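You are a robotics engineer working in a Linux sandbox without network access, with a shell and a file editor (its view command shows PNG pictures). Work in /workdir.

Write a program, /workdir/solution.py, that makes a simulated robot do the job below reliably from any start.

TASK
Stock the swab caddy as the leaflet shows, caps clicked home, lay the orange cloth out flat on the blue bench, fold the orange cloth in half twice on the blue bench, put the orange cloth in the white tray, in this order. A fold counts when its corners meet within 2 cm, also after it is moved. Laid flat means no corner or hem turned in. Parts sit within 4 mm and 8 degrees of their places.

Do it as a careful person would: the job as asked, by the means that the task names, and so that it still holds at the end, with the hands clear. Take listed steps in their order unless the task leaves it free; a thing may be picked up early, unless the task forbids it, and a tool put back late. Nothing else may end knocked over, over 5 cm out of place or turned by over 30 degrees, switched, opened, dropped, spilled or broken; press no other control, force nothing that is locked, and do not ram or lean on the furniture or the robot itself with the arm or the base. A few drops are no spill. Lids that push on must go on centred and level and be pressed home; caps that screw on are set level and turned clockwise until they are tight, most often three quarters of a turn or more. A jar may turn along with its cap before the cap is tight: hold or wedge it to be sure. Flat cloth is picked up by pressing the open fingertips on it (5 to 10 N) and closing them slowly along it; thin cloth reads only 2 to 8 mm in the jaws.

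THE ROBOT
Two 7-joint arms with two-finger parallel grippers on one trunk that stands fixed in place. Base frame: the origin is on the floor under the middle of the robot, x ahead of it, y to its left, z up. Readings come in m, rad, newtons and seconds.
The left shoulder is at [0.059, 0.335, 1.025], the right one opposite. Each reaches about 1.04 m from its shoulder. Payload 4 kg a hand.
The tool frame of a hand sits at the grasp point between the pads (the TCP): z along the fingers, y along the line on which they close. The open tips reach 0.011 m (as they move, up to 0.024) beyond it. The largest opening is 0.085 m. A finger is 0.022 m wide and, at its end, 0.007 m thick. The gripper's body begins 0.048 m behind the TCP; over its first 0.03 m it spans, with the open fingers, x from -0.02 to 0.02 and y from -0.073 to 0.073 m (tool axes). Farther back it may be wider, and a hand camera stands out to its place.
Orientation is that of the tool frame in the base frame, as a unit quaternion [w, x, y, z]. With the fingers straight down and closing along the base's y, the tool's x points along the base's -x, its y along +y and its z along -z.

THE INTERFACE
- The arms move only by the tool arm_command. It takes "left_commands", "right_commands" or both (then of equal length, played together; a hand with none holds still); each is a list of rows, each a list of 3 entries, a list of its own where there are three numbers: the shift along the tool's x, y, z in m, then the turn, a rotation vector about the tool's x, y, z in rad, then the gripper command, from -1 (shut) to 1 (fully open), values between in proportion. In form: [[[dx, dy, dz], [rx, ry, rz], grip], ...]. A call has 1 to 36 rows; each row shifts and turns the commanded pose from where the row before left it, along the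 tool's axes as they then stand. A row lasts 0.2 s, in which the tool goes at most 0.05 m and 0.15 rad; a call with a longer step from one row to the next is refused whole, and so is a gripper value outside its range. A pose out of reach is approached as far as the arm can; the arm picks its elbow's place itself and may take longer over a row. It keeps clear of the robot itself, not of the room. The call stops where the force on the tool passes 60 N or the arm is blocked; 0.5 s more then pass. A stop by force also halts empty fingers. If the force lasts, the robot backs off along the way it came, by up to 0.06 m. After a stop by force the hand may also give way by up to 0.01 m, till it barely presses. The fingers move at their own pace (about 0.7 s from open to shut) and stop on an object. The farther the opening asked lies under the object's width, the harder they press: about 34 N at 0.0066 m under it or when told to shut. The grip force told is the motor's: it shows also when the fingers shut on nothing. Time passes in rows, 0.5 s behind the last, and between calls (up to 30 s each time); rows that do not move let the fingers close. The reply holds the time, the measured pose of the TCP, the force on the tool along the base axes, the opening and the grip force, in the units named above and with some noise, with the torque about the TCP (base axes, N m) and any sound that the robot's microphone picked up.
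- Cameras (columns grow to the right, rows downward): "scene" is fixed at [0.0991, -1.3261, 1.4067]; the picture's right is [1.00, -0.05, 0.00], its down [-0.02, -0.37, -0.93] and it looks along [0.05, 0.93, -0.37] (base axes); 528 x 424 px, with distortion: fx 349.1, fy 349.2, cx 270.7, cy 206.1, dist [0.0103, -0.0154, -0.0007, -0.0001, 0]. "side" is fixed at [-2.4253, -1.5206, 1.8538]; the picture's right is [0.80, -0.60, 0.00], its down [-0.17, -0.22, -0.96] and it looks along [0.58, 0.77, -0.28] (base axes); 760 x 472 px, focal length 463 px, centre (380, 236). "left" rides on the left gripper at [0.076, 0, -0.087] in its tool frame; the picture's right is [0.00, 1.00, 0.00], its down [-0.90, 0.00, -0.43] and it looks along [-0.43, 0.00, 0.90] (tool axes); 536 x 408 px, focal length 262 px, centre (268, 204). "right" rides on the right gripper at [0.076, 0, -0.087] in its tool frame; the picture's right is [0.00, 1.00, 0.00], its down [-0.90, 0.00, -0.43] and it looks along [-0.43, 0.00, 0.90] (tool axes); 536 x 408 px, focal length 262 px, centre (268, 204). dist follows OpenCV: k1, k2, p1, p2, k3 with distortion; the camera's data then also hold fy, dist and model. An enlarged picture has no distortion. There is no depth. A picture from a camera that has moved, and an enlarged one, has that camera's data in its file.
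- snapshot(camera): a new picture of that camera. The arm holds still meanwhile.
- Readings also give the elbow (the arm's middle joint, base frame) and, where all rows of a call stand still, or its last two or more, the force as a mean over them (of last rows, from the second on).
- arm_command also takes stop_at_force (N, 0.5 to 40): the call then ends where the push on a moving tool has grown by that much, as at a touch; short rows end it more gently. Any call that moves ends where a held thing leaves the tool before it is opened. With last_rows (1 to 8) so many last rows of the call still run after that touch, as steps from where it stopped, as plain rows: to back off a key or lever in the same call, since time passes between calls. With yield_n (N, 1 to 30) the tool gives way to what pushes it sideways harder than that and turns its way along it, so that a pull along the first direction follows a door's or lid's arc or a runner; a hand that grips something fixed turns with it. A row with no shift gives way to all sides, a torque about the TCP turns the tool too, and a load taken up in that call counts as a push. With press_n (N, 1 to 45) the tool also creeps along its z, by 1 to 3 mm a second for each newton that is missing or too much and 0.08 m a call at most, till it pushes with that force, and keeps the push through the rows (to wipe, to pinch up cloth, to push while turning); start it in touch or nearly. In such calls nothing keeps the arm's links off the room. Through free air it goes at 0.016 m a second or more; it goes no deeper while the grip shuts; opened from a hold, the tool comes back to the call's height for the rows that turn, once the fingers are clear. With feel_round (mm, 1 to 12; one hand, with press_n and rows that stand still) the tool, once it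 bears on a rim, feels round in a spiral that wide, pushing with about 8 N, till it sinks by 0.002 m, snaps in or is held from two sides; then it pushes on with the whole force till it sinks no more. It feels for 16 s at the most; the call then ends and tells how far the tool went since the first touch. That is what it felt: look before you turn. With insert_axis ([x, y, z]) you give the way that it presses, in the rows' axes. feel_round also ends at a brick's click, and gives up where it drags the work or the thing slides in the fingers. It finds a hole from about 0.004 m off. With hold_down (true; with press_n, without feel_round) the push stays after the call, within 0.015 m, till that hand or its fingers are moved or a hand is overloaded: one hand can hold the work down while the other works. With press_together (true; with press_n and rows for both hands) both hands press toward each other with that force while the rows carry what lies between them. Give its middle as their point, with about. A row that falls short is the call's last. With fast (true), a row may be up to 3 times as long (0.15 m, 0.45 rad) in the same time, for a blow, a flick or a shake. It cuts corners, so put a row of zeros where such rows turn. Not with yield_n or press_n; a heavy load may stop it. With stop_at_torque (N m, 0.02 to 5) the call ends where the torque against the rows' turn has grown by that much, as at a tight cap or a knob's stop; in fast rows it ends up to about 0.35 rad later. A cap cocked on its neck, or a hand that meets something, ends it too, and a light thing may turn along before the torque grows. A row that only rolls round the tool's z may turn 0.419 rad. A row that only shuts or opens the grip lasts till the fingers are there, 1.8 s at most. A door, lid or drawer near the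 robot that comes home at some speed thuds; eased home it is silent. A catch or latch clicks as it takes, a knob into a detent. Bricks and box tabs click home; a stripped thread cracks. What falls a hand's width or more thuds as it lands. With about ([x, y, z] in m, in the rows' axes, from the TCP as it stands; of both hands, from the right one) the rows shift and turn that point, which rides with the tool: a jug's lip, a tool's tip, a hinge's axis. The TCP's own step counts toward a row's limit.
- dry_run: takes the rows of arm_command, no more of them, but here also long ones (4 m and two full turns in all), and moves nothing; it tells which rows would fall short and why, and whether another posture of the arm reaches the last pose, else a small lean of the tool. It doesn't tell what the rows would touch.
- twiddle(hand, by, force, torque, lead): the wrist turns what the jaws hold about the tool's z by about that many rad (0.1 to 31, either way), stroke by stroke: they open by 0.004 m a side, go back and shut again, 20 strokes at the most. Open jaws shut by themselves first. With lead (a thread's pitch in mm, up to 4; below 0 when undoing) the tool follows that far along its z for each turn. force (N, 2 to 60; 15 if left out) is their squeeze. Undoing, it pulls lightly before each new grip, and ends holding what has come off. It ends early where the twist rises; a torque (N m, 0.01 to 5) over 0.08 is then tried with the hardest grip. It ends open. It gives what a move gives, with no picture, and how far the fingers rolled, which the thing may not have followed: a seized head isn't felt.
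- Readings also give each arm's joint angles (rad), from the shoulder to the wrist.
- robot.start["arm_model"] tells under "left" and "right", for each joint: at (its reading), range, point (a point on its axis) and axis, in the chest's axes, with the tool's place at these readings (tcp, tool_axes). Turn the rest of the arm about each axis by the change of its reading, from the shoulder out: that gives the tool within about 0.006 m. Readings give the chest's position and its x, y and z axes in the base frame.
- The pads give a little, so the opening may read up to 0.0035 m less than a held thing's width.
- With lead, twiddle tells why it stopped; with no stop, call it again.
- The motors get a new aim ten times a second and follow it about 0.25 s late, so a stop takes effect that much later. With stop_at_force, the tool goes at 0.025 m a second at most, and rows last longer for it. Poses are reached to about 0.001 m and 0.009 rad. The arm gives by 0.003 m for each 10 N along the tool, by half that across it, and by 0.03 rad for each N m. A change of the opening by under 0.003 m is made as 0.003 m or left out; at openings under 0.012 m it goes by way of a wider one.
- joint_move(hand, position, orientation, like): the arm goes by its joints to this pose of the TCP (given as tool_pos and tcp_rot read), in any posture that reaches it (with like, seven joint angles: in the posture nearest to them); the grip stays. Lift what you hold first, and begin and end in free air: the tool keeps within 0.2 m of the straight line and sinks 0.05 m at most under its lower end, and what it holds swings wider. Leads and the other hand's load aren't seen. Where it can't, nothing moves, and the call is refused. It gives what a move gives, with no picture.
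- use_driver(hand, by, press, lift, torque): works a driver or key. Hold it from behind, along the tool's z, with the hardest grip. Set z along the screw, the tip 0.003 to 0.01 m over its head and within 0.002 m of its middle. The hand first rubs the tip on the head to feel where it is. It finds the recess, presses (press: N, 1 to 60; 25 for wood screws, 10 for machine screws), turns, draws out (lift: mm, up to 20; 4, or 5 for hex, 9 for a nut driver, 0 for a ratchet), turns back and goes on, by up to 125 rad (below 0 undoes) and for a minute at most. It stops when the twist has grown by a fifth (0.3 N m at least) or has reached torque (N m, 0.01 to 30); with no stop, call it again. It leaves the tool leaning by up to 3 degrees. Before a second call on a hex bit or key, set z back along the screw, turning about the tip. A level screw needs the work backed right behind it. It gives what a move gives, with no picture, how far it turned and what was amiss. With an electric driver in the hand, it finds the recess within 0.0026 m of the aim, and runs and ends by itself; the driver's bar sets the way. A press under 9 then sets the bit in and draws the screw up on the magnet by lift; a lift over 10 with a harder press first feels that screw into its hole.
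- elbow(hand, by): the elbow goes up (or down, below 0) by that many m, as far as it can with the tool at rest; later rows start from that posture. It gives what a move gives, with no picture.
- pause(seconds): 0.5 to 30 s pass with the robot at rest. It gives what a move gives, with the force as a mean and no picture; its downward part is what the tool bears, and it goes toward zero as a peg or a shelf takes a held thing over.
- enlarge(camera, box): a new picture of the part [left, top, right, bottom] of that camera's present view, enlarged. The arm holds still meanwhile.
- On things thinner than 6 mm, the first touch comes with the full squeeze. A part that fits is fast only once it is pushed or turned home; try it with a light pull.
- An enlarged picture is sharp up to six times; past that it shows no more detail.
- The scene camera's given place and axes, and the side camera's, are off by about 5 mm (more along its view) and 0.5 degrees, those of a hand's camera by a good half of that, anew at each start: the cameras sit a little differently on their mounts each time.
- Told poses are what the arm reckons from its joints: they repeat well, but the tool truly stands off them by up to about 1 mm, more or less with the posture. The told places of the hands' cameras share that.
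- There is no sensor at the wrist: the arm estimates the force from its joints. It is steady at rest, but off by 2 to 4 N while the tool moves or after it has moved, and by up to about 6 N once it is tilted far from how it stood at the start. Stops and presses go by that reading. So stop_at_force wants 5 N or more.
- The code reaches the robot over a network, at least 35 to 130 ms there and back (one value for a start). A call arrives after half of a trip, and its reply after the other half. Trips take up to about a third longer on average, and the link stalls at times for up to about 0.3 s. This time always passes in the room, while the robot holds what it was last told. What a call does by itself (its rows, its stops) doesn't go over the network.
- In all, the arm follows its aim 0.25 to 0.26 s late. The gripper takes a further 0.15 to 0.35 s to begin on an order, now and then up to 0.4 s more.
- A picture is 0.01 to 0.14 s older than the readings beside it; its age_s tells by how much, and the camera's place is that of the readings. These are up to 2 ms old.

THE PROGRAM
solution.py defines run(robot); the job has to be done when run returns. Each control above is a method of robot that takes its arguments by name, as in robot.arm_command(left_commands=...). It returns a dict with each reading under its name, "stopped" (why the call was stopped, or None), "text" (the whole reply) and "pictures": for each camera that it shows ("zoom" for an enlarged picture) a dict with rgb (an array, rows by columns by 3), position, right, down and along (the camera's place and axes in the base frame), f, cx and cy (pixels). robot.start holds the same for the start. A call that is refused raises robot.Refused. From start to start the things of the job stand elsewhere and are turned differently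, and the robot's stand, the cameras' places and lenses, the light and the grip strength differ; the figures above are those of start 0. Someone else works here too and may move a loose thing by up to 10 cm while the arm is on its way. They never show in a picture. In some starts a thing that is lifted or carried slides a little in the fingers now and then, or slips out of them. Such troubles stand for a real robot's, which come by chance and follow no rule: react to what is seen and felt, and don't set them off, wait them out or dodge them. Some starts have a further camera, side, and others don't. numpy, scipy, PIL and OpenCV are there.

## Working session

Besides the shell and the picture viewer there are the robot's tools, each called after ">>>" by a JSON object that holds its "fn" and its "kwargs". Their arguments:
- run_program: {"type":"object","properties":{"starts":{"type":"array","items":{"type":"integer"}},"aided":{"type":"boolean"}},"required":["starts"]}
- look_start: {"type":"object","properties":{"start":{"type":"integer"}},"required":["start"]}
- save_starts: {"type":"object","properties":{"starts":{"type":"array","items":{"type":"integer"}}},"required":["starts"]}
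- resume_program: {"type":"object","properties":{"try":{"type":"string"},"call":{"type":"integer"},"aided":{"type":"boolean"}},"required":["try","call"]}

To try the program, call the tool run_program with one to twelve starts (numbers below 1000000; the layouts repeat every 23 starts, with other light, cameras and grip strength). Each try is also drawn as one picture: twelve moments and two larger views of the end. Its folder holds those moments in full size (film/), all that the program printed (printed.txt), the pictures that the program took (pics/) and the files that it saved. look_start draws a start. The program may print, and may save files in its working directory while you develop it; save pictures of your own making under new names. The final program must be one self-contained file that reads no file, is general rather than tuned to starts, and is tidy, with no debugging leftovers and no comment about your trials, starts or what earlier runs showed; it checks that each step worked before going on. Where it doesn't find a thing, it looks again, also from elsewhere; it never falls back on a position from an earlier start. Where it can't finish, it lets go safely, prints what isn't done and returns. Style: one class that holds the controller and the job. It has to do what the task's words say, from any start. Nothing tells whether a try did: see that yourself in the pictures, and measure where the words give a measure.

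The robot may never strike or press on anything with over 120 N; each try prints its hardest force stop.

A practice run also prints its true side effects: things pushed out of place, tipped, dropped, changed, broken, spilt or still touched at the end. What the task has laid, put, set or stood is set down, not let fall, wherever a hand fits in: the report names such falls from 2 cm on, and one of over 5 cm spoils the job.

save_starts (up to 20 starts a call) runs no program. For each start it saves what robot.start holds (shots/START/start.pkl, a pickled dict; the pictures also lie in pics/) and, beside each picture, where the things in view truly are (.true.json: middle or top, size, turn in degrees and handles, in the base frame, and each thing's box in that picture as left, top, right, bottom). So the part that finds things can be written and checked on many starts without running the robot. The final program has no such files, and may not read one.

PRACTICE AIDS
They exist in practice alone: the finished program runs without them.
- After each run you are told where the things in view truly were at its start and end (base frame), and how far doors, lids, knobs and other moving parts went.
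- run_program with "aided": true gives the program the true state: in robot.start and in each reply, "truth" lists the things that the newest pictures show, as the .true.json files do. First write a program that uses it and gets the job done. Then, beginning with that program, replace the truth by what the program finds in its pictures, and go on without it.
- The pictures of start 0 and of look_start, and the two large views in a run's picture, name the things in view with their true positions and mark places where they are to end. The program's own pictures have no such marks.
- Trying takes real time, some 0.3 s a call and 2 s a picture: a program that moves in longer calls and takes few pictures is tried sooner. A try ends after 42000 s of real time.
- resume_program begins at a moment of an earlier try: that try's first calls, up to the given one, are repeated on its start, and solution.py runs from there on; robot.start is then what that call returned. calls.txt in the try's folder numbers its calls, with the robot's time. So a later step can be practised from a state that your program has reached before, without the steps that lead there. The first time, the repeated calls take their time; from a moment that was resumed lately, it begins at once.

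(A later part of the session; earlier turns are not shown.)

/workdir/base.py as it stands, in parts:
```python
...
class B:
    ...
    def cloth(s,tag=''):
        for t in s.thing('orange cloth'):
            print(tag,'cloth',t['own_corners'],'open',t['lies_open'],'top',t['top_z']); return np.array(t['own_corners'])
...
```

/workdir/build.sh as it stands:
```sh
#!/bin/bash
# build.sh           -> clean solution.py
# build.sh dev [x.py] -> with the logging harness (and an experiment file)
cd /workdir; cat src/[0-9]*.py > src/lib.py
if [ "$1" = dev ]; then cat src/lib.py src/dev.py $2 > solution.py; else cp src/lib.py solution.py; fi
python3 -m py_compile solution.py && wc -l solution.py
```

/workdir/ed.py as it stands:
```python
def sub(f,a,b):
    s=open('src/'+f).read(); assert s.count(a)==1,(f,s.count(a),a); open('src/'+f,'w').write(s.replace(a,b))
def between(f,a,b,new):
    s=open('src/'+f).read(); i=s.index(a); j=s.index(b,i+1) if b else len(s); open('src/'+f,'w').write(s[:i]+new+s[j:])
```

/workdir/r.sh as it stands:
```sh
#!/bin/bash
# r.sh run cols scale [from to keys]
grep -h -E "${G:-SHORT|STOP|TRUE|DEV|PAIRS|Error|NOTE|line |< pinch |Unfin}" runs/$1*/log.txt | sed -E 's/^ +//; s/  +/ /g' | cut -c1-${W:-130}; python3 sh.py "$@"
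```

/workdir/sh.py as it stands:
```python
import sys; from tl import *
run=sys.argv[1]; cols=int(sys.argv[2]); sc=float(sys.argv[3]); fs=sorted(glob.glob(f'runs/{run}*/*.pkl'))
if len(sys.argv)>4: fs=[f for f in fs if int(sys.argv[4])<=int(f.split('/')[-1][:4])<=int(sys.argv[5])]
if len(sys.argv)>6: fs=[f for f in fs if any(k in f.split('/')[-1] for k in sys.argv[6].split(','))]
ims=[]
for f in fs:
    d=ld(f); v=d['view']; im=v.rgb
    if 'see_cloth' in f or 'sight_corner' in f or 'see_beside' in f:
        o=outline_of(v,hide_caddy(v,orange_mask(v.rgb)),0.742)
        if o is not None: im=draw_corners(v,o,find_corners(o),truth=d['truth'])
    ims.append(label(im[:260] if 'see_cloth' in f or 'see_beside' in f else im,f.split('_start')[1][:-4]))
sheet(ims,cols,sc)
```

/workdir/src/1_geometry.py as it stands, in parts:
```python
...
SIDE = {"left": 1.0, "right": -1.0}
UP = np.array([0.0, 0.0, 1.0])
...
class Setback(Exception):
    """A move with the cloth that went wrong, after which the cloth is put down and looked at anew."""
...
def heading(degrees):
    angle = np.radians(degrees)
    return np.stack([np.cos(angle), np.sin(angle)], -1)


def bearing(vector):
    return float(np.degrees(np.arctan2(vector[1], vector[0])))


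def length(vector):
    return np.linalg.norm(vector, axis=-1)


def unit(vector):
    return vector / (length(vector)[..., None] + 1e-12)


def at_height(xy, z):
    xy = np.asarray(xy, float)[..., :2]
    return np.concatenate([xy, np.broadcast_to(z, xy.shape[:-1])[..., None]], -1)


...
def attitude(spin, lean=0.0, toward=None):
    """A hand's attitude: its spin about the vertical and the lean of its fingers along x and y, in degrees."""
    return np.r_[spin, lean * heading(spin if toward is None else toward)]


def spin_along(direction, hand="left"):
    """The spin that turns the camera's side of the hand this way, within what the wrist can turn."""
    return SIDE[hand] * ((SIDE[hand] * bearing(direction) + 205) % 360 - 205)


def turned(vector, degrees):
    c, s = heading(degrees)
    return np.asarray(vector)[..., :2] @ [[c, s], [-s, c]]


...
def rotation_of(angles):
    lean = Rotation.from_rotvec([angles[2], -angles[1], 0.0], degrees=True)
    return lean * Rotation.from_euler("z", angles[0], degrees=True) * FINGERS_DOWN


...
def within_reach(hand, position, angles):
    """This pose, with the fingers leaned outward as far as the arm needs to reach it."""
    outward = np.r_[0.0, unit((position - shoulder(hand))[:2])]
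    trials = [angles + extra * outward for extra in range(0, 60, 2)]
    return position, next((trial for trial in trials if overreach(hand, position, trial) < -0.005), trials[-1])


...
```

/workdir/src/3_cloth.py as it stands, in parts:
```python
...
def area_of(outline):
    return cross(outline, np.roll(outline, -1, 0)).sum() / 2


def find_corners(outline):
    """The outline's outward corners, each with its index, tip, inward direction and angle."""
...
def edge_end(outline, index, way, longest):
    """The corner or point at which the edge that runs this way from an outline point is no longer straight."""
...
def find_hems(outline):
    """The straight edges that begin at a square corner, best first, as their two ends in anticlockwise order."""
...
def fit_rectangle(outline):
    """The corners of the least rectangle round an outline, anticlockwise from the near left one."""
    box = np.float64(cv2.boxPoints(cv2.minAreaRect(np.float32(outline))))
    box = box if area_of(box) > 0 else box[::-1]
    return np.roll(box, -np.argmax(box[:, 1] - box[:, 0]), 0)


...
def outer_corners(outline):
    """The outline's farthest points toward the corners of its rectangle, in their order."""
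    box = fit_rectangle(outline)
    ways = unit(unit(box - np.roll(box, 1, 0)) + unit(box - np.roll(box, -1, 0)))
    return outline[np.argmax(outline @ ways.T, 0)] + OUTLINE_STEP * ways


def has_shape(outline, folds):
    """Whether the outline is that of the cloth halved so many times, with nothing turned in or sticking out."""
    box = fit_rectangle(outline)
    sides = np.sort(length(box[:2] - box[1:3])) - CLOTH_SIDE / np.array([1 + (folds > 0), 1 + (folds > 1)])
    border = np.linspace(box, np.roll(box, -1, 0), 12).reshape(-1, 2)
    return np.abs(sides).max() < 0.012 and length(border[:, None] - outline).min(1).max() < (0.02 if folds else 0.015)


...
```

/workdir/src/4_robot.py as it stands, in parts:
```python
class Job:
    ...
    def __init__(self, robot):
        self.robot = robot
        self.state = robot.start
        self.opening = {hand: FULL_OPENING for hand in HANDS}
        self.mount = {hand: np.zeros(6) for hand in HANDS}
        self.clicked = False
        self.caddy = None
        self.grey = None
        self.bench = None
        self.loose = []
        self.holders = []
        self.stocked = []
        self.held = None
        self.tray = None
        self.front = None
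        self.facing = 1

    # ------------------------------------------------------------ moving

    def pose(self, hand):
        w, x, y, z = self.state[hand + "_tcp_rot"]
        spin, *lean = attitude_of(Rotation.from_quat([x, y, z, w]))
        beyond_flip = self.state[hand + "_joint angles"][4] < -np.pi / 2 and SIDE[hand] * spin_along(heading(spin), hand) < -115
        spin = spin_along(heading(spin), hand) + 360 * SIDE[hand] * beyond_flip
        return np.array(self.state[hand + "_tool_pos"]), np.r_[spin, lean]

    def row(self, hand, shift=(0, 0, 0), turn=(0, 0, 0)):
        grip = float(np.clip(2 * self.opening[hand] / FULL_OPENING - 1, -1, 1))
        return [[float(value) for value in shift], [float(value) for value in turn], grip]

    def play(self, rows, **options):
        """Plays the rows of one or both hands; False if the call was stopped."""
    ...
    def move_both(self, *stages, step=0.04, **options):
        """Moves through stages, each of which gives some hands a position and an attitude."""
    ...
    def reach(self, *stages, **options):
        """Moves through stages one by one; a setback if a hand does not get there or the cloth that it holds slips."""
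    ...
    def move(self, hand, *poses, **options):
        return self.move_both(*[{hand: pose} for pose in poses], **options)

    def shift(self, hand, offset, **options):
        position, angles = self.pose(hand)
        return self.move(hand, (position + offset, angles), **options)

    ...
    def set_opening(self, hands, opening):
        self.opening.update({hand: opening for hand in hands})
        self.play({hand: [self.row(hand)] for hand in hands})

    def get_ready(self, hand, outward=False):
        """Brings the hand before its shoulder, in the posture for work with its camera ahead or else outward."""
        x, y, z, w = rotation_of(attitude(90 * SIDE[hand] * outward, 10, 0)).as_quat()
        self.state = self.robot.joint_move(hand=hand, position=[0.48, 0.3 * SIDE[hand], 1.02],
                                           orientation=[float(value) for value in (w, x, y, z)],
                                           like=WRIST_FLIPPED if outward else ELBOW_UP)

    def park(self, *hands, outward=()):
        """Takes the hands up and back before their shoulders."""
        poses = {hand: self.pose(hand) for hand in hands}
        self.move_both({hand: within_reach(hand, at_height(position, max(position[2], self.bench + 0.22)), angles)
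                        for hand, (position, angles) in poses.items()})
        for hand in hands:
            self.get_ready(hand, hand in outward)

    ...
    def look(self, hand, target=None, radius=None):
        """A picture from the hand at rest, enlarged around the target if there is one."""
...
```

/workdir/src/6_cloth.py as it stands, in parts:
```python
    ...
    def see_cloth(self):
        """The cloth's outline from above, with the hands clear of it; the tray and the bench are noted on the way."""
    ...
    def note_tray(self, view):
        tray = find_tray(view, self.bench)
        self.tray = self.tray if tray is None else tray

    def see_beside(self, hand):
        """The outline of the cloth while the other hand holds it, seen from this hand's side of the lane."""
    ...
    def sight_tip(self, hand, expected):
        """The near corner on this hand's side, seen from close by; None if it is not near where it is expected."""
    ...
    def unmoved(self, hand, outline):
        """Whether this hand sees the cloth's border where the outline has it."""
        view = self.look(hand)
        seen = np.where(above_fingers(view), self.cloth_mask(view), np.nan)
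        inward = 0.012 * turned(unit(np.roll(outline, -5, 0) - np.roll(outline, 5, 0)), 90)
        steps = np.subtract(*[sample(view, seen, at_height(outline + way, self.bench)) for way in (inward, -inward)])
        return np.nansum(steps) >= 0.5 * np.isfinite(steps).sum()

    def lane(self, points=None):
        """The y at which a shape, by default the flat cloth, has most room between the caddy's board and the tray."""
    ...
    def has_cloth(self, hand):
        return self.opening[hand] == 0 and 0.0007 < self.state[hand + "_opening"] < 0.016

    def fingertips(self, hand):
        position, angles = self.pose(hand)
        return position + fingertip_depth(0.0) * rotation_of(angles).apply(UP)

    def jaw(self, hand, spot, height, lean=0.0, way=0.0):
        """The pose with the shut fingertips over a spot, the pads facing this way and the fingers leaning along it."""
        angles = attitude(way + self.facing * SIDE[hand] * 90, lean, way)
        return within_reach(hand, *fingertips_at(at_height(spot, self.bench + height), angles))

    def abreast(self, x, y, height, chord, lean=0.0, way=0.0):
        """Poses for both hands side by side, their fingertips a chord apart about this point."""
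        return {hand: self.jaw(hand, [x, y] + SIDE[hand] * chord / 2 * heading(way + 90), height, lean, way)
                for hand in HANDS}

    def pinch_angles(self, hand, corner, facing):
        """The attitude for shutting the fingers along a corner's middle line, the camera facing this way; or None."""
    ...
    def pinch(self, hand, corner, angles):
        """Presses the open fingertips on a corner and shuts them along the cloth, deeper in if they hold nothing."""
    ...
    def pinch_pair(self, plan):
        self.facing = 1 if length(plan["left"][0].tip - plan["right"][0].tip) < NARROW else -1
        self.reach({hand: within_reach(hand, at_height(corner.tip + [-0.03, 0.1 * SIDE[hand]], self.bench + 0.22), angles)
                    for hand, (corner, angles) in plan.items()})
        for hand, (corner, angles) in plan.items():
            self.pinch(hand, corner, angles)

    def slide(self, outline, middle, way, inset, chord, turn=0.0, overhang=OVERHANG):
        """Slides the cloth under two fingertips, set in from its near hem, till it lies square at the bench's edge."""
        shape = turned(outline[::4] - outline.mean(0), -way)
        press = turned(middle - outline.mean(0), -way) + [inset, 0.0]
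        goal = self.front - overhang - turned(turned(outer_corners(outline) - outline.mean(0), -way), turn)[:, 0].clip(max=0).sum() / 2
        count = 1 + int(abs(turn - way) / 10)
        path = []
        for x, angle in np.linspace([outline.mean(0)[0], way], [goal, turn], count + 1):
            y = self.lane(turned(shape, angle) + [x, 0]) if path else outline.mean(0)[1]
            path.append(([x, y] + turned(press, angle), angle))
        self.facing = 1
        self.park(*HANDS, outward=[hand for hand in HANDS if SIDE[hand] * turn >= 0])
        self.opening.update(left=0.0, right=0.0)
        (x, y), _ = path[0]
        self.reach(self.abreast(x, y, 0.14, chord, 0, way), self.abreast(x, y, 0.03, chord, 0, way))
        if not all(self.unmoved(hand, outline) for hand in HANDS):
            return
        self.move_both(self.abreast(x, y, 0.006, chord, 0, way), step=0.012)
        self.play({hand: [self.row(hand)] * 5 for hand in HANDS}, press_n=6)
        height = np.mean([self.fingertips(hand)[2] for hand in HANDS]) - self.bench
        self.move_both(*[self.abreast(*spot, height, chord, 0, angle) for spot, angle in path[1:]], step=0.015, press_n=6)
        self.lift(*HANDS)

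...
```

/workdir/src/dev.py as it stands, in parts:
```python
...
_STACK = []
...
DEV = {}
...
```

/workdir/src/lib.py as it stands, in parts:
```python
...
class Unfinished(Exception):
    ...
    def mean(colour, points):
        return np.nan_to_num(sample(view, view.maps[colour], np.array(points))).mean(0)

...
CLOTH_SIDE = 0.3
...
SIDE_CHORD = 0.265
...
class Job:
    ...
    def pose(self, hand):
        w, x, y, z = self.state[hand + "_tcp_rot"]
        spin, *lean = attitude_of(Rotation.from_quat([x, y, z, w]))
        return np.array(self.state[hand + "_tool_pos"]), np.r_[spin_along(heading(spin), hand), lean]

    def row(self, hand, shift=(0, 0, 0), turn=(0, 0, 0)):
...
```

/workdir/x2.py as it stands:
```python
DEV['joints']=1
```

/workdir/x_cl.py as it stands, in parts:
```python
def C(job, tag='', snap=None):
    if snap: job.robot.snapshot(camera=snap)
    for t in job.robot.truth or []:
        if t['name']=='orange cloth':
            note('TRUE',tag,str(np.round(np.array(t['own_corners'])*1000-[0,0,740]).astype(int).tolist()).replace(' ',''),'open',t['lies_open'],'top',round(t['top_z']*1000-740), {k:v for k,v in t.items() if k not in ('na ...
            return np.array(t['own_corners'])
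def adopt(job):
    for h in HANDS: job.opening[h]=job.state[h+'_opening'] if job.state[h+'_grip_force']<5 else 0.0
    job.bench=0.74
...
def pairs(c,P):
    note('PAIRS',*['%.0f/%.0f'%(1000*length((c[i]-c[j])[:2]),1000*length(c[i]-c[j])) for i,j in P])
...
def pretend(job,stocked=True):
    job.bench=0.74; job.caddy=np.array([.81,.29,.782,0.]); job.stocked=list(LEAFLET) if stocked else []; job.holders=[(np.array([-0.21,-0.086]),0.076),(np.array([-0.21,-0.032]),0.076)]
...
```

```bash
cd /workdir && python3 - <<'E'
from ed import *
between('4_robot.py','        beyond_flip =','\n    def row','''        return np.array(self.state[hand + "_tool_pos"]), np.r_[spin_along(heading(spin), hand), lean]
''')
sub('4_robot.py','outward=()):','outward=False):'); sub('4_robot.py','hand in outward)','outward)')
between('6_cloth.py','    def slide(',None,'''    def slide(self, outline, corners, inset, chord, way):
        """Slides the cloth under two fingertips, set in from its far side, to face this way at the bench's edge."""
        middle, now = corners.mean(0), bearing(corners[2] + corners[3] - corners[0] - corners[1])
        spot = (corners[2] + corners[3]) / 2 - inset * heading(now)
        goal = self.front - OVERHANG - np.sort(turned(corners - middle, way - now)[:, 0])[:2].mean()
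        path = []
        for x, turn in np.linspace([middle[0], 0], [goal, way - now], 2 + int(abs(way - now) / 10))[1:]:
            y = self.lane(turned(outline[::4] - middle, turn) + [x, 0])
            path.append(([x, y] + turned(spot - middle, turn), now + turn))
        self.facing = int(chord < 0.16)
        self.park(*HANDS)
        self.opening.update(left=0.0, right=0.0)
        self.reach(*[self.abreast(*spot, height, chord, 0, now) for height in (0.14, 0.03)])
        if all(self.unmoved(hand, outline) for hand in HANDS):
            self.move_both(self.abreast(*spot, 0.006, chord, 0, now), step=0.012)
            self.play({hand: [self.row(hand)] * 5 for hand in HANDS}, press_n=6)
            height = np.mean([self.fingertips(hand)[2] for hand in HANDS]) - self.bench
            self.move_both(*[self.abreast(*point, height, chord, 0, angle) for point, angle in path], step=0.015, press_n=6)
        self.lift(*HANDS)

    def present(self, folds):
        """Slides the cloth till the hem to be taken juts over the bench's edge; gives that hem's left and right end."""
        for _ in range(5):
            outline = self.see_cloth()
            corners = outer_corners(outline)
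            y = corners[:, 1].mean()
            crosswise = folds == 1 and length(corners[0] - corners[1]) > length(corners[1] - corners[2])
            if (not crosswise and np.abs(self.front - corners[:2, 0] - OVERHANG).max() < 0.0055
                    and abs(self.lane(outline[::4] - [0, y]) - y) < 0.025):
                return corners[:2]
            if folds == 1:
                self.slide(outline, corners if crosswise else np.roll(corners, -1, 0), 0.01, 0.2, 90)
            else:
                self.slide(outline, corners, *((0.01, 0.12) if folds else (0.2, 0.2)), 0)
        raise Setback("the cloth did not come to the bench's edge")

    def grip_edge(self, ys):
        """Takes the jutting hem by its faces at each hand's y, the lower finger rising along the bench's edge."""
        x, ahead = self.front - 0.003, heading(EDGE_LEAN)[0] / 2
        self.reach({hand: self.jaw(hand, [x - 0.025, y], 0.0, EDGE_LEAN) for hand, y in ys.items()})
        self.move_both({hand: self.jaw(hand, [x + ahead * EDGE_OPENING, y], 0.0, EDGE_LEAN) for hand, y in ys.items()},
                       step=0.015)
        rows = {hand: [] for hand in ys}
        for hand in ys:
            back = rotation_of(self.pose(hand)[1]).inv().apply([-ahead * EDGE_OPENING / 5, 0.0, 0.0002])
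            for self.opening[hand] in np.linspace(EDGE_OPENING, 0.0, 6)[1:]:
                rows[hand].append(self.row(hand, back))
        self.play({hand: rows[hand] + [self.row(hand)] * 3 for hand in ys})
        return all(self.has_cloth(hand) for hand in ys)

    def take_hem(self, folds):
        """Takes the near hem, at both its ends or, of the twice folded cloth, at its middle; gives the ends as held."""
        for _ in range(3):
            ends = self.present(folds)
            hands = HANDS[folds == 2:]
            self.facing = 1
            self.opening.update(left=EDGE_OPENING, right=EDGE_OPENING)
            self.park(*hands, outward=True)
            ys = {hand: ends[HANDS.index(hand), 1] - FINGER_HALF * SIDE[hand] if folds < 2 else ends[:, 1].mean()
                  for hand in hands}
            self.reach(*[{hand: self.jaw(hand, [self.front - 0.03, y], height, lean) for hand, y in ys.items()}
                         for height, lean in ((0.16, 10), (0.06, EDGE_LEAN - 10))])
            tips = [self.sight_tip(hand, ends[HANDS.index(hand)]) for hand in hands]
            if all(tip is not None and length(tip - end) < 0.015 for tip, end in zip(tips, ends[folds == 2:])):
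                if self.grip_edge(ys):
                    return ends
                self.let_go_hem(*hands)
        raise Setback("the hem was not gripped")

    # ------------------------------------------------------------ letting go of the cloth

    def lift(self, *hands):
        self.move_both({hand: within_reach(hand, self.pose(hand)[0] + 0.06 * UP, self.pose(hand)[1]) for hand in hands},
                       step=0.015)

    def release(self, *hands):
        """Opens the fingers a little and lifts them off the cloth."""
        self.set_opening(hands, 0.025)
        self.lift(*hands)

    def let_go_hem(self, *hands):
        """Opens the leaning fingers a little and draws them off the hem."""
        self.set_opening(hands, max(self.state[hand + "_opening"] for hand in hands) + 0.011)
        poses = {hand: self.pose(hand) for hand in hands}
        self.move_both({hand: (position - 0.035 * rotation_of(angles).apply(UP), angles)
                        for hand, (position, angles) in poses.items()},
                       {hand: (position + at_height(-0.03 * unit(angles[1:]), 0.16), angles * [1, 0.2, 0.2])
                        for hand, (position, angles) in poses.items()}, step=0.02)

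    def put_down(self):
        """Lays whatever the hands still hold on the free strip of the bench."""
        holding = [hand for hand in HANDS if self.has_cloth(hand)]
        self.park(*[hand for hand in HANDS if hand not in holding])
        if holding:
            poses = {hand: self.pose(hand) for hand in holding}
            middle = np.mean([position for position, _ in poses.values()], 0)
            goals = (at_height(middle, self.bench + 0.4), [self.front + 0.1, self.lane(), self.bench + 0.4],
                     [self.front + 0.26, self.lane(), self.bench + 0.05])
            self.move_both(*[{hand: within_reach(hand, position - middle + goal, angles * [1, 0, 0])
                              for hand, (position, angles) in poses.items()} for goal in goals], step=0.02)
            self.release(*holding)

    # ------------------------------------------------------------ laying the cloth flat

    def draw(self, chord, y, *points):
        """Carries the held hem level through points, given by their way past the bench's edge, height and lean."""
        self.reach(*[self.abreast(self.front + x, y, height, chord, lean) for x, height, lean in points], step=0.02)

    def comb(self, chord, y):
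        """Draws the hanging cloth up over the bench's edge, which turns out what is tucked under."""
        self.draw(chord, y, (-0.11, 0.33, 5), (-0.11, 0.1, 5), (0.0, 0.08, 5), (0.12, 0.08, 8))

    def stretch(self):
        """Lifts the cloth between both hands and draws it taut; gives the length at which it just goes slack."""
        chord = length(self.fingertips("left") - self.fingertips("right")) - 0.01
        x, y = self.front + 0.05, self.lane()
        self.reach({hand: within_reach(hand, at_height(self.pose(hand)[0], self.bench + 0.2), self.pose(hand)[1])
                    for hand in HANDS}, self.abreast(x, y, 0.33, chord), step=0.025)
        slack = self.move_both(self.abreast(x, y, 0.33, 0.42), step=0.004, stop_at_force=5)
        if slack or not all(self.has_cloth(hand) for hand in HANDS):
            raise Setback("the cloth slipped")
        chord = length(self.fingertips("left") - self.fingertips("right")) - 0.022
        self.draw(chord, y, (0.05, 0.33, 0))
        return chord

    def lay_out(self, chord):
        """Combs the cloth that hangs by one hem and draws it back flat, so that this hem ends at the bench's edge."""
        y = self.lane()
        self.comb(chord, y)
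        self.draw(chord, y, (0.28, 0.12, 35), (0.33, 0.32, 45), (0.3, 0.25, 50), (0.16, 0.1, 50), (0.04, 0.02, 50))
        self.draw(chord - 0.004, y, (-0.004, 0.003, 50))
        self.let_go_hem(*HANDS)

    def spread(self, lead):
        """Lays the pinched cloth out, first taking new corners next to the leading hand's till it holds a whole side."""
        for _ in range(3):
            chord, y, other = self.stretch(), self.lane(), HANDS[lead == "left"]
            if abs(chord - SIDE_CHORD) < 0.015:
                return self.lay_out(chord)
            way = -SIDE[lead] * np.degrees(np.arccos(min(0.27 / chord, 1.0)))
            y += SIDE[lead] * max(0.25 - chord, 0.0) / 2 * (self.facing < 0)
            end = self.front + CLOTH_SIDE + 0.01 - chord / 2 * abs(heading(way)[1])
            self.comb(chord, y)
            self.reach(self.abreast(end - 0.01, y, 0.05, chord, 20, way), self.abreast(end, y, 0.04, chord - 0.025, 20, way),
                       step=0.02)
            self.release(other)
            held = self.fingertips(lead)[:2]
            corners = [corner for corner in find_corners(self.see_beside(other))
                       if abs(corner.angle - 90) < 20 and 0.2 < length(corner.tip - held) < CLOTH_SIDE + 0.02]
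            corner = max(corners, key=lambda corner: SIDE[lead] * corner.tip[1], default=None)
            angles = corner and self.pinch_angles(other, corner, held - corner.tip)
            if angles is None:
                self.shift(lead, [0.01, 0.0, -0.02])
                return self.release(lead)
            self.facing = -1
            self.pinch(other, corner, angles)
            lead = other
        raise Setback("no whole side of the cloth was found")

    def open_up(self, outline):
        """Trails the heap out from its sharpest corner, takes an edge near the far end and spreads it between them."""
        self.park(*HANDS)
        trials = ((hand, corner, self.pinch_angles(hand, corner, facing))
                  for corner in sorted(find_corners(outline), key=lambda corner: corner.angle)
                  for hand in HANDS for facing in np.array([[-1, 0], [1, 0]]))
        hand, corner, angles = next((trial for trial in trials if trial[2] is not None), (None, None, None))
        self.pinch(hand, corner, angles)
        other, side = HANDS[hand == "left"], SIDE[hand]
        x, y, hanging = self.front + 0.138, self.lane(), attitude(-90 * side)
        self.reach({hand: within_reach(hand, self.pose(hand)[0] + 0.14 * UP, angles)},
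                   *[{hand: within_reach(hand, np.array([x, y + side * aside, self.bench + height]), hanging)}
                     for aside, height in ((-0.08, 0.46), (-0.04, 0.39), (0.22, 0.17))], step=0.02)
        outline = self.see_beside(other)
        corner = edge_end(outline, np.argmin(side * outline[:, 1]), -int(side), 0.11)
        self.facing = -1
        self.pinch(other, corner, self.pinch_angles(other, corner, np.array([0, side])))
        self.spread(hand)

    def lay_flat(self):
        """One round of laying the cloth out; True if it is seen to lie flat already."""
        outline = self.see_cloth()
        if has_shape(outline, 0):
            return True
        hems = find_hems(outline)
        box = fit_rectangle(outline)
        near_hem_clean = length(outer_corners(outline) - box)[:2].max() < 0.022
        if area_of(outline) > 0.75 * CLOTH_SIDE ** 2 and near_hem_clean and not self.by_hem:
            self.by_hem = True
            left, right = self.take_hem(0)
            chord = left[1] - right[1] - 2 * FINGER_HALF
            self.draw(chord, self.lane(), (0.02, 0.1, 40), (0.0, 0.33, 15))
            self.lay_out(chord)
            return False
        self.by_hem = False
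        plan = next(filter(None, map(self.plan_pair, hems)), None)
        if plan is None:
            self.open_up(outline)
        else:
            self.park(*HANDS)
            self.pinch_pair(plan)
            self.spread(min(HANDS, key=lambda hand: abs(plan[hand][0].angle - 90)))
        return False

    # ------------------------------------------------------------ folding the cloth and putting it away

    def fold(self, folds):
        """Folds the cloth in half: trails the far hem onto the bench and brings the held one back on top of it."""
        ends = self.take_hem(folds)
        depth = np.mean([self.fingertips(hand)[0] for hand in HANDS]) - ends[:, 0].mean()
        chord, y = ends[0, 1] - ends[1, 1] - 2 * FINGER_HALF, self.lane()
        self.draw(chord, y, (0.02, 0.1, 40), (0.0, 0.33, 15))
        self.comb(chord, y)
        self.draw(chord, y, (0.28, 0.09, 25), (0.23, 0.12, 25), (0.17, 0.12, 30), (0.115, 0.085, 40))
        ends = np.array([[self.front + 0.05, y + SIDE[hand] * (chord / 2 + FINGER_HALF)] for hand in HANDS])
        for ahead, height, lean in ((0.02, 0.045, 50), (0.0, 0.014 + 0.003 * folds, EDGE_LEAN)):
            tips = [self.sight_tip(hand, end) for hand, end in zip(HANDS, ends)]
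            ends = np.array([end if tip is None else tip for tip, end in zip(tips, ends)])
            way = bearing(ends[0] - ends[1]) - 90
            x, y = ends.mean(0) + (depth + ahead) * heading(way)
            self.reach(self.abreast(x, y, height, chord, lean, way), step=0.012)
        self.let_go_hem(*HANDS)
        if not has_shape(self.see_cloth(), folds + 1):
            raise Setback("the fold's corners do not meet")

    def put_away(self):
        """Takes the folded cloth by its hems and draws it flat into the tray."""
        hand = "right"
        self.take_hem(2)
        here = self.fingertips(hand)
        self.reach({hand: self.jaw(hand, here + [0.03, 0, 0], 0.08, 50)}, {hand: self.jaw(hand, here + [0.08, 0, 0], 0.2, 45)},
                   step=0.02)

        def over_tray(along, height, lean):
            way = (self.tray[3] + 45) % 90 - 45
            return {hand: self.jaw(hand, self.tray[:2] + along * heading(way), height, lean, way)}

        self.reach(over_tray(0.04, 0.2, 45), step=0.02)
        self.note_tray(self.look(hand))
        self.reach(over_tray(0.04, 0.2, 45), over_tray(0.04, 0.145, 45), over_tray(-0.01, 0.1, 45),
                   over_tray(-0.045, 0.055, 40), over_tray(-0.06, 0.02, 35), step=0.015)
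        self.let_go_hem(hand)
''')
sub('4_robot.py','        self.facing = 1\n','        self.facing = 1\n        self.by_hem = False\n')
s=open('x_cl.py').read(); s=s[:s.index('SWEEP=0')]+'''DEV.update(after_see_beside=lambda o,job,h: C(job,'beside'), after_fold=lambda r,job,f: pairs(C(job),ALL if f else ALL[:2]), quiet={'jaw','reach','draw','lift','note_tray','release'})
ALL=[(0,1),(2,3),(0,3),(1,2),(0,2),(1,3)]
def sc(job,tag,box=[350,165,450,265]):
    _STACK.append(tag); job.robot.enlarge(camera='scene',box=box); _STACK.pop(); return C(job,tag)
'''
open('x_cl.py','w').write(s)
E
cat > x1.py <<'E'
def main(job):
    pretend(job,False); adopt(job)
    job.fold(0); job.fold(1); job.put_away(); job.park(*HANDS); job.move('right',(at_height(job.tray[:2]-[0.12,0],1.05),attitude(0,18))); _STACK.append('end'); job.look('right'); pairs(C(job,'end'),ALL)
DEV.update(main=main,first=94)
E
./build.sh dev "x_cl.py x1.py x2.py"
```

```text
1607 solution.py
```

>>> {"fn": "resume_program", "kwargs": {"try": "045_start1", "call": 94, "aided": true}}

```text
start 1: the program crashed; ended at 368 s after 72 calls; force stops 0; side effects: cad cloth is still touched; picture: runs/051_start1/film.png
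truly, at the start (base frame, m): alcohol spray middle [0.685, 0.375, 0.799], turned -90.0 degrees; swab tube middle [0.6, 0.375, 0.785], turned -90.0 degrees; swab tube middle [0.6, 0.325, 0.785], turned -90.0 degrees; inspection torch middle [0.685, 0.25, 0.79], turned -90.0 degrees; die brush middle [0.689, 0.19, 0.754], turned -90.0 degrees; test strip vial middle [0.733, 0.33, 0.776], turned -90.0 degrees; spray cap middle [0.685, 0.312, 0.762], turned -90.0 degrees; test swab middle [0.6, 0.257, 0.786], turned -90.0 degrees; test swab middle [0.603, 0.204, 0.786], turned -90.0 degrees; orange cloth middle [0.745, -0.082, 0.76], its own corners [[0.823, -0.037, 0.741], [0.801, -0.12, 0.741], [0.777, -0.111, 0.785], [0.708, 0.019, 0.741]], 24% lying open; blue bench top [0.81, 0.05, 0.74], turned -90.0 degrees; white tray top [0.743, -0.4, 0.744], turned -65.0 degrees; caddy board middle [0.71, 0.29, 0.769], turned -90.0 degrees; swab caddy middle [0.81, 0.29, 0.765], turned -90.0 degrees; cloth tray middle [0.743, -0.4, 0.752], turned -65.0 degrees
truly, at the end (base frame, m): alcohol spray middle [0.685, 0.375, 0.799], turned -90.0 degrees; inspection torch middle [0.685, 0.25, 0.79], turned -90.0 degrees; die brush middle [0.689, 0.19, 0.754], turned -90.0 degrees; test strip vial middle [0.733, 0.33, 0.776], turned -90.0 degrees; spray cap middle [0.685, 0.312, 0.762], turned -90.0 degrees; orange cloth middle [0.64, -0.022, 0.762], its own corners [[0.571, -0.168, 0.746], [0.611, -0.171, 0.839], [0.62, 0.127, 0.828], [0.59, 0.108, 0.772]], 47% lying open; blue bench top [0.81, 0.05, 0.74], turned -90.0 degrees; white tray top [0.743, -0.4, 0.744], turned -65.0 degrees; caddy board middle [0.71, 0.29, 0.769], turned -90.0 degrees; swab caddy middle [0.81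, 0.29, 0.765], turned -90.0 degrees; cloth tray middle [0.743, -0.4, 0.752], turned -65.0 degrees; pink mailer front wall middle [0.7, 0.137, 0.501], turned to 0.0 degrees (shut 90.0, open 0.0); pink mailer middle [0.785, 0.137, 0.501], turned -90.0 degrees; pump leaflet middle [0.858, -0.207, 0.533], turned 0.0 degrees
truly, parts that move: pink mailer front wall turns from 90 (shut) to 0 (open) degrees: 0 at the start, 0 to 0 on the way, 0 at the end
Traceback (most recent call last):
  File "solution.py", line 1571, in run
    try: DEV.get('main', Job.run)(job)
         ~~~~~~~~~~~~~~~~~~~~~~~~^^^^^
  File "solution.py", line 1605, in main
    job.fold(0); job.fold(1); job.put_away(); job.park(*HANDS); job.move('right',(at_height(job.tray[:2]-[0.12,0],1.05),attitude(0,18))); _STACK.append('end'); job.look('right'); pairs(C(job,'end'),ALL)
    ~~~~~~~~^^^
  File "solution.py", line 1555, in g
    try: r = f(*a, **k)
             ~^^^^^^^^^
  File "solution.py", line 1482, in fold
    self.reach(self.abreast(x, y, height, chord, lean, way), step=0.012)
    ~~~~~~~~~~^^^^^^^^^^^^^^^^^^^^^^^^^^^^^^^^^^^^^^^^^^^^^^^^^^^^^^^^^^
  File "solution.py", line 685, in reach
    raise Setback("a hand did not get to its place")
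<run_path>.Setback: a hand did not get to its place
```

```bash
cd /workdir && G="SHORT|STOP|TRUE|PAIRS|Error|line |Setback|< sight_tip|< unmoved|< grip_edge" W=200 ./r.sh 051 7 0.36
```

```text
TRUE seen [[796,-177,7],[503,-168,1],[512,125,1],[804,114,1]] open 0.99 top 12 
< unmoved True
< unmoved True
TRUE seen [[793,-166,7],[500,-174,0],[494,121,-7],[785,124,1]] open 1 top 12 
< unmoved True
< unmoved True
TRUE seen [[786,-167,7],[494,-172,-3],[492,124,-9],[782,123,1]] open 1 top 12 
< sight_tip [0.4854 0.1296]
< sight_tip [ 0.49 -0.173]
< grip_edge True
< sight_tip [0.5982 0.1229]
< sight_tip [ 0.573 -0.1637]
#165 t367.6 l [0.6076, 0.1077, 0.8433] F[-0.4, 0.6, -0.2] op 0.0023 r [0.6068, -0.1565, 0.8436] F[0.5, -2.7, 2.7] op 0.0016 STOP stopped in row 1 (left hand): the arm was blocked (arm near the other Q
#166 t368.3 l [0.6076, 0.1077, 0.8433] F[-0.4, 0.7, -0.1] op 0.0023 r [0.6067, -0.1566, 0.8435] F[0.4, -2.7, 2.5] op 0.0016 STOP stopped in row 1 (left hand): the arm was blocked (arm near the other Q
File "solution.py", line 1571, in run
File "solution.py", line 1605, in main
File "solution.py", line 1555, in g
File "solution.py", line 1482, in fold
File "solution.py", line 685, in reach
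raise Setback("a hand did not get to its place")
<run_path>.Setback: a hand did not get to its place
```

View /workdir/v/m.png

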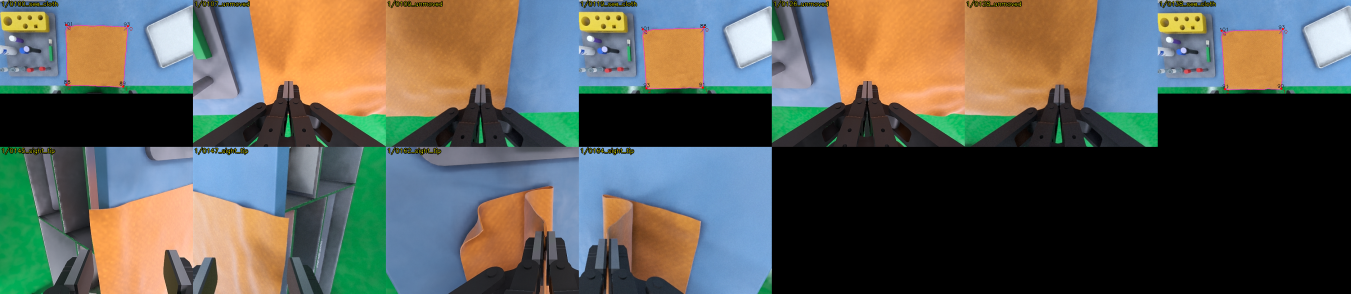

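```bash
cd /workdir && grep -E "^ *#(13[6-9]|1[4-6][0-9]) t" runs/051*/log.txt | sed -E 's/F\[[^]]*\] op [0-9.]+//g; s/^ +//; s/  +/ /g; s/r \[[^]]*\]//' | cut -c1-220
```

```text
#136 t304.8  Q[ 0.4 0.6 -0.4 1. 0.4 1.4 -0.8]
#139 t307.6 l [0.4798, 0.2997, 1.0203]  Q[-0.3 0.2 -0.5 1.8 0.1 1. -0.2] Q[ 0.4 0.6 -0.4 1. 0.4 1.4 -0.8]
#140 t317.3 l [0.4798, 0.2998, 1.0198] Q[-0.5 0.2 -0.7 1.8 -2.9 -1. 1.3]
#141 t328.7  Q[-0.4 0.2 -0.7 1.8 -2.9 -1. 1.3]
#142 t330.7 l [0.4738, 0.1066, 0.9243]  Q[ 0.1 0.5 -0.6 1.8 -2.7 -0.9 0.6] Q[ 0. 0.4 -0.6 1.8 -2.7 -0.8 0.7]
#143 t334.2 l [0.4599, 0.1064, 0.8171]  Q[ 0.8 0.7 -0. 2.4 -1. -0.8 -1.5] Q[ 0.6 0.7 -0.2 2.5 -0.8 -0.9 -1.5]
#148 t338.2 l [0.4605, 0.1058, 0.7532]  Q[ 0.9 1.1 -0.1 2.4 -0.9 -1.2 -1.8] Q[ 0.6 1.2 -0.3 2.5 -0.8 -1.5 -1.7]
#149 t339.4 l [0.4992, 0.1069, 0.7548]  Q[ 0.8 1. -0. 2.3 -0.8 -1.1 -1.8] Q[ 0.5 1.1 -0.3 2.4 -0.7 -1.4 -1.6]
#150 t341.6 l [0.4846, 0.1065, 0.7557]  Q[ 0.9 1. -0. 2.4 -0.8 -1.2 -1.8] Q[ 0.6 1.1 -0.3 2.5 -0.7 -1.5 -1.7]
#151 t343.5 l [0.5119, 0.1071, 0.8589]  Q[ 0.9 0.5 0.2 2.2 -1.2 -0.4 -1.1] Q[ 0.4 0.5 -0.2 2.3 -1.1 -0.6 -1. ]
#152 t347.4 l [0.5014, 0.107, 1.0928]  Q[ 0.3 0.3 -0.3 1.4 -2.9 -1.2 0.9] Q[-0.1 0.3 -0.7 1.5 -2.8 -1.2 0.9]
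#153 t349.2 l [0.3952, 0.1079, 1.0942]  Q[ 0.3 0.2 -0.4 1.5 -3. -1.4 0.9] Q[-0.1 0.2 -0.8 1.6 -3. -1.4 0.9]
#154 t353.0 l [0.3951, 0.1074, 0.8644]  Q[ 0.4 0.5 -0.4 2. -2.8 -0.7 0.6] Q[ 0.1 0.4 -0.6 2.1 -2.7 -0.7 0.6]
#155 t355.6 l [0.5062, 0.1075, 0.8438]  Q[ 0.2 0.7 -0.4 1.7 -2.7 -0.8 0.7] Q[ 0. 0.7 -0.6 1.8 -2.6 -0.8 0.7]
#156 t357.6 l [0.6248, 0.1077, 0.8428]  Q[ 0.2 0.8 -0.4 1.3 -2.7 -0.9 0.9] Q[ 0. 0.8 -0.5 1.4 -2.6 -0.9 0.9]
#157 t359.8 l [0.7774, 0.1081, 0.8524]  Q[ 0.2 1. -0.3 1.1 -2.6 -0.8 0.9] Q[ 0.1 1. -0.4 1.1 -2.4 -0.8 0.9]
#158 t361.1 l [0.7271, 0.1071, 0.8823]  Q[ 0.3 0.8 -0.3 1.3 -2.6 -0.7 0.8] Q[ 0.1 0.8 -0.4 1.3 -2.4 -0.7 0.8]
#159 t362.5 l [0.6661, 0.107, 0.8808]  Q[ 0.4 0.7 -0.1 1.6 -2.4 -0.5 0.5] Q[ 0.2 0.7 -0.3 1.7 -2.3 -0.5 0.5]
#160 t364.5 l [0.6074, 0.1076, 0.8435]  Q[ 1.1 0.8 0.7 2. -2.2 0.1 0. ] Q[ 1.1 0.8 0.9 2.1 -2.2 0.3 -0. ]
#165 t367.6 l [0.6076, 0.1077, 0.8433]  STOP stopped in row 1 (left hand): the arm was blocked (arm near the other Q[ 1.1 0.8 0.7 2. -2.2 0.1 0. ] Q[ 1.1 0.8 0.9 2.1 -2.2 0.3 -0. ]
#166 t368.3 l [0.6076, 0.1077, 0.8433]  STOP stopped in row 1 (left hand): the arm was blocked (arm near the other Q[ 1.1 0.8 0.7 2. -2.2 0.1 0. ] Q[ 1.1 0.8 0.9 2.1 -2.2 0.3 -0. ]
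```

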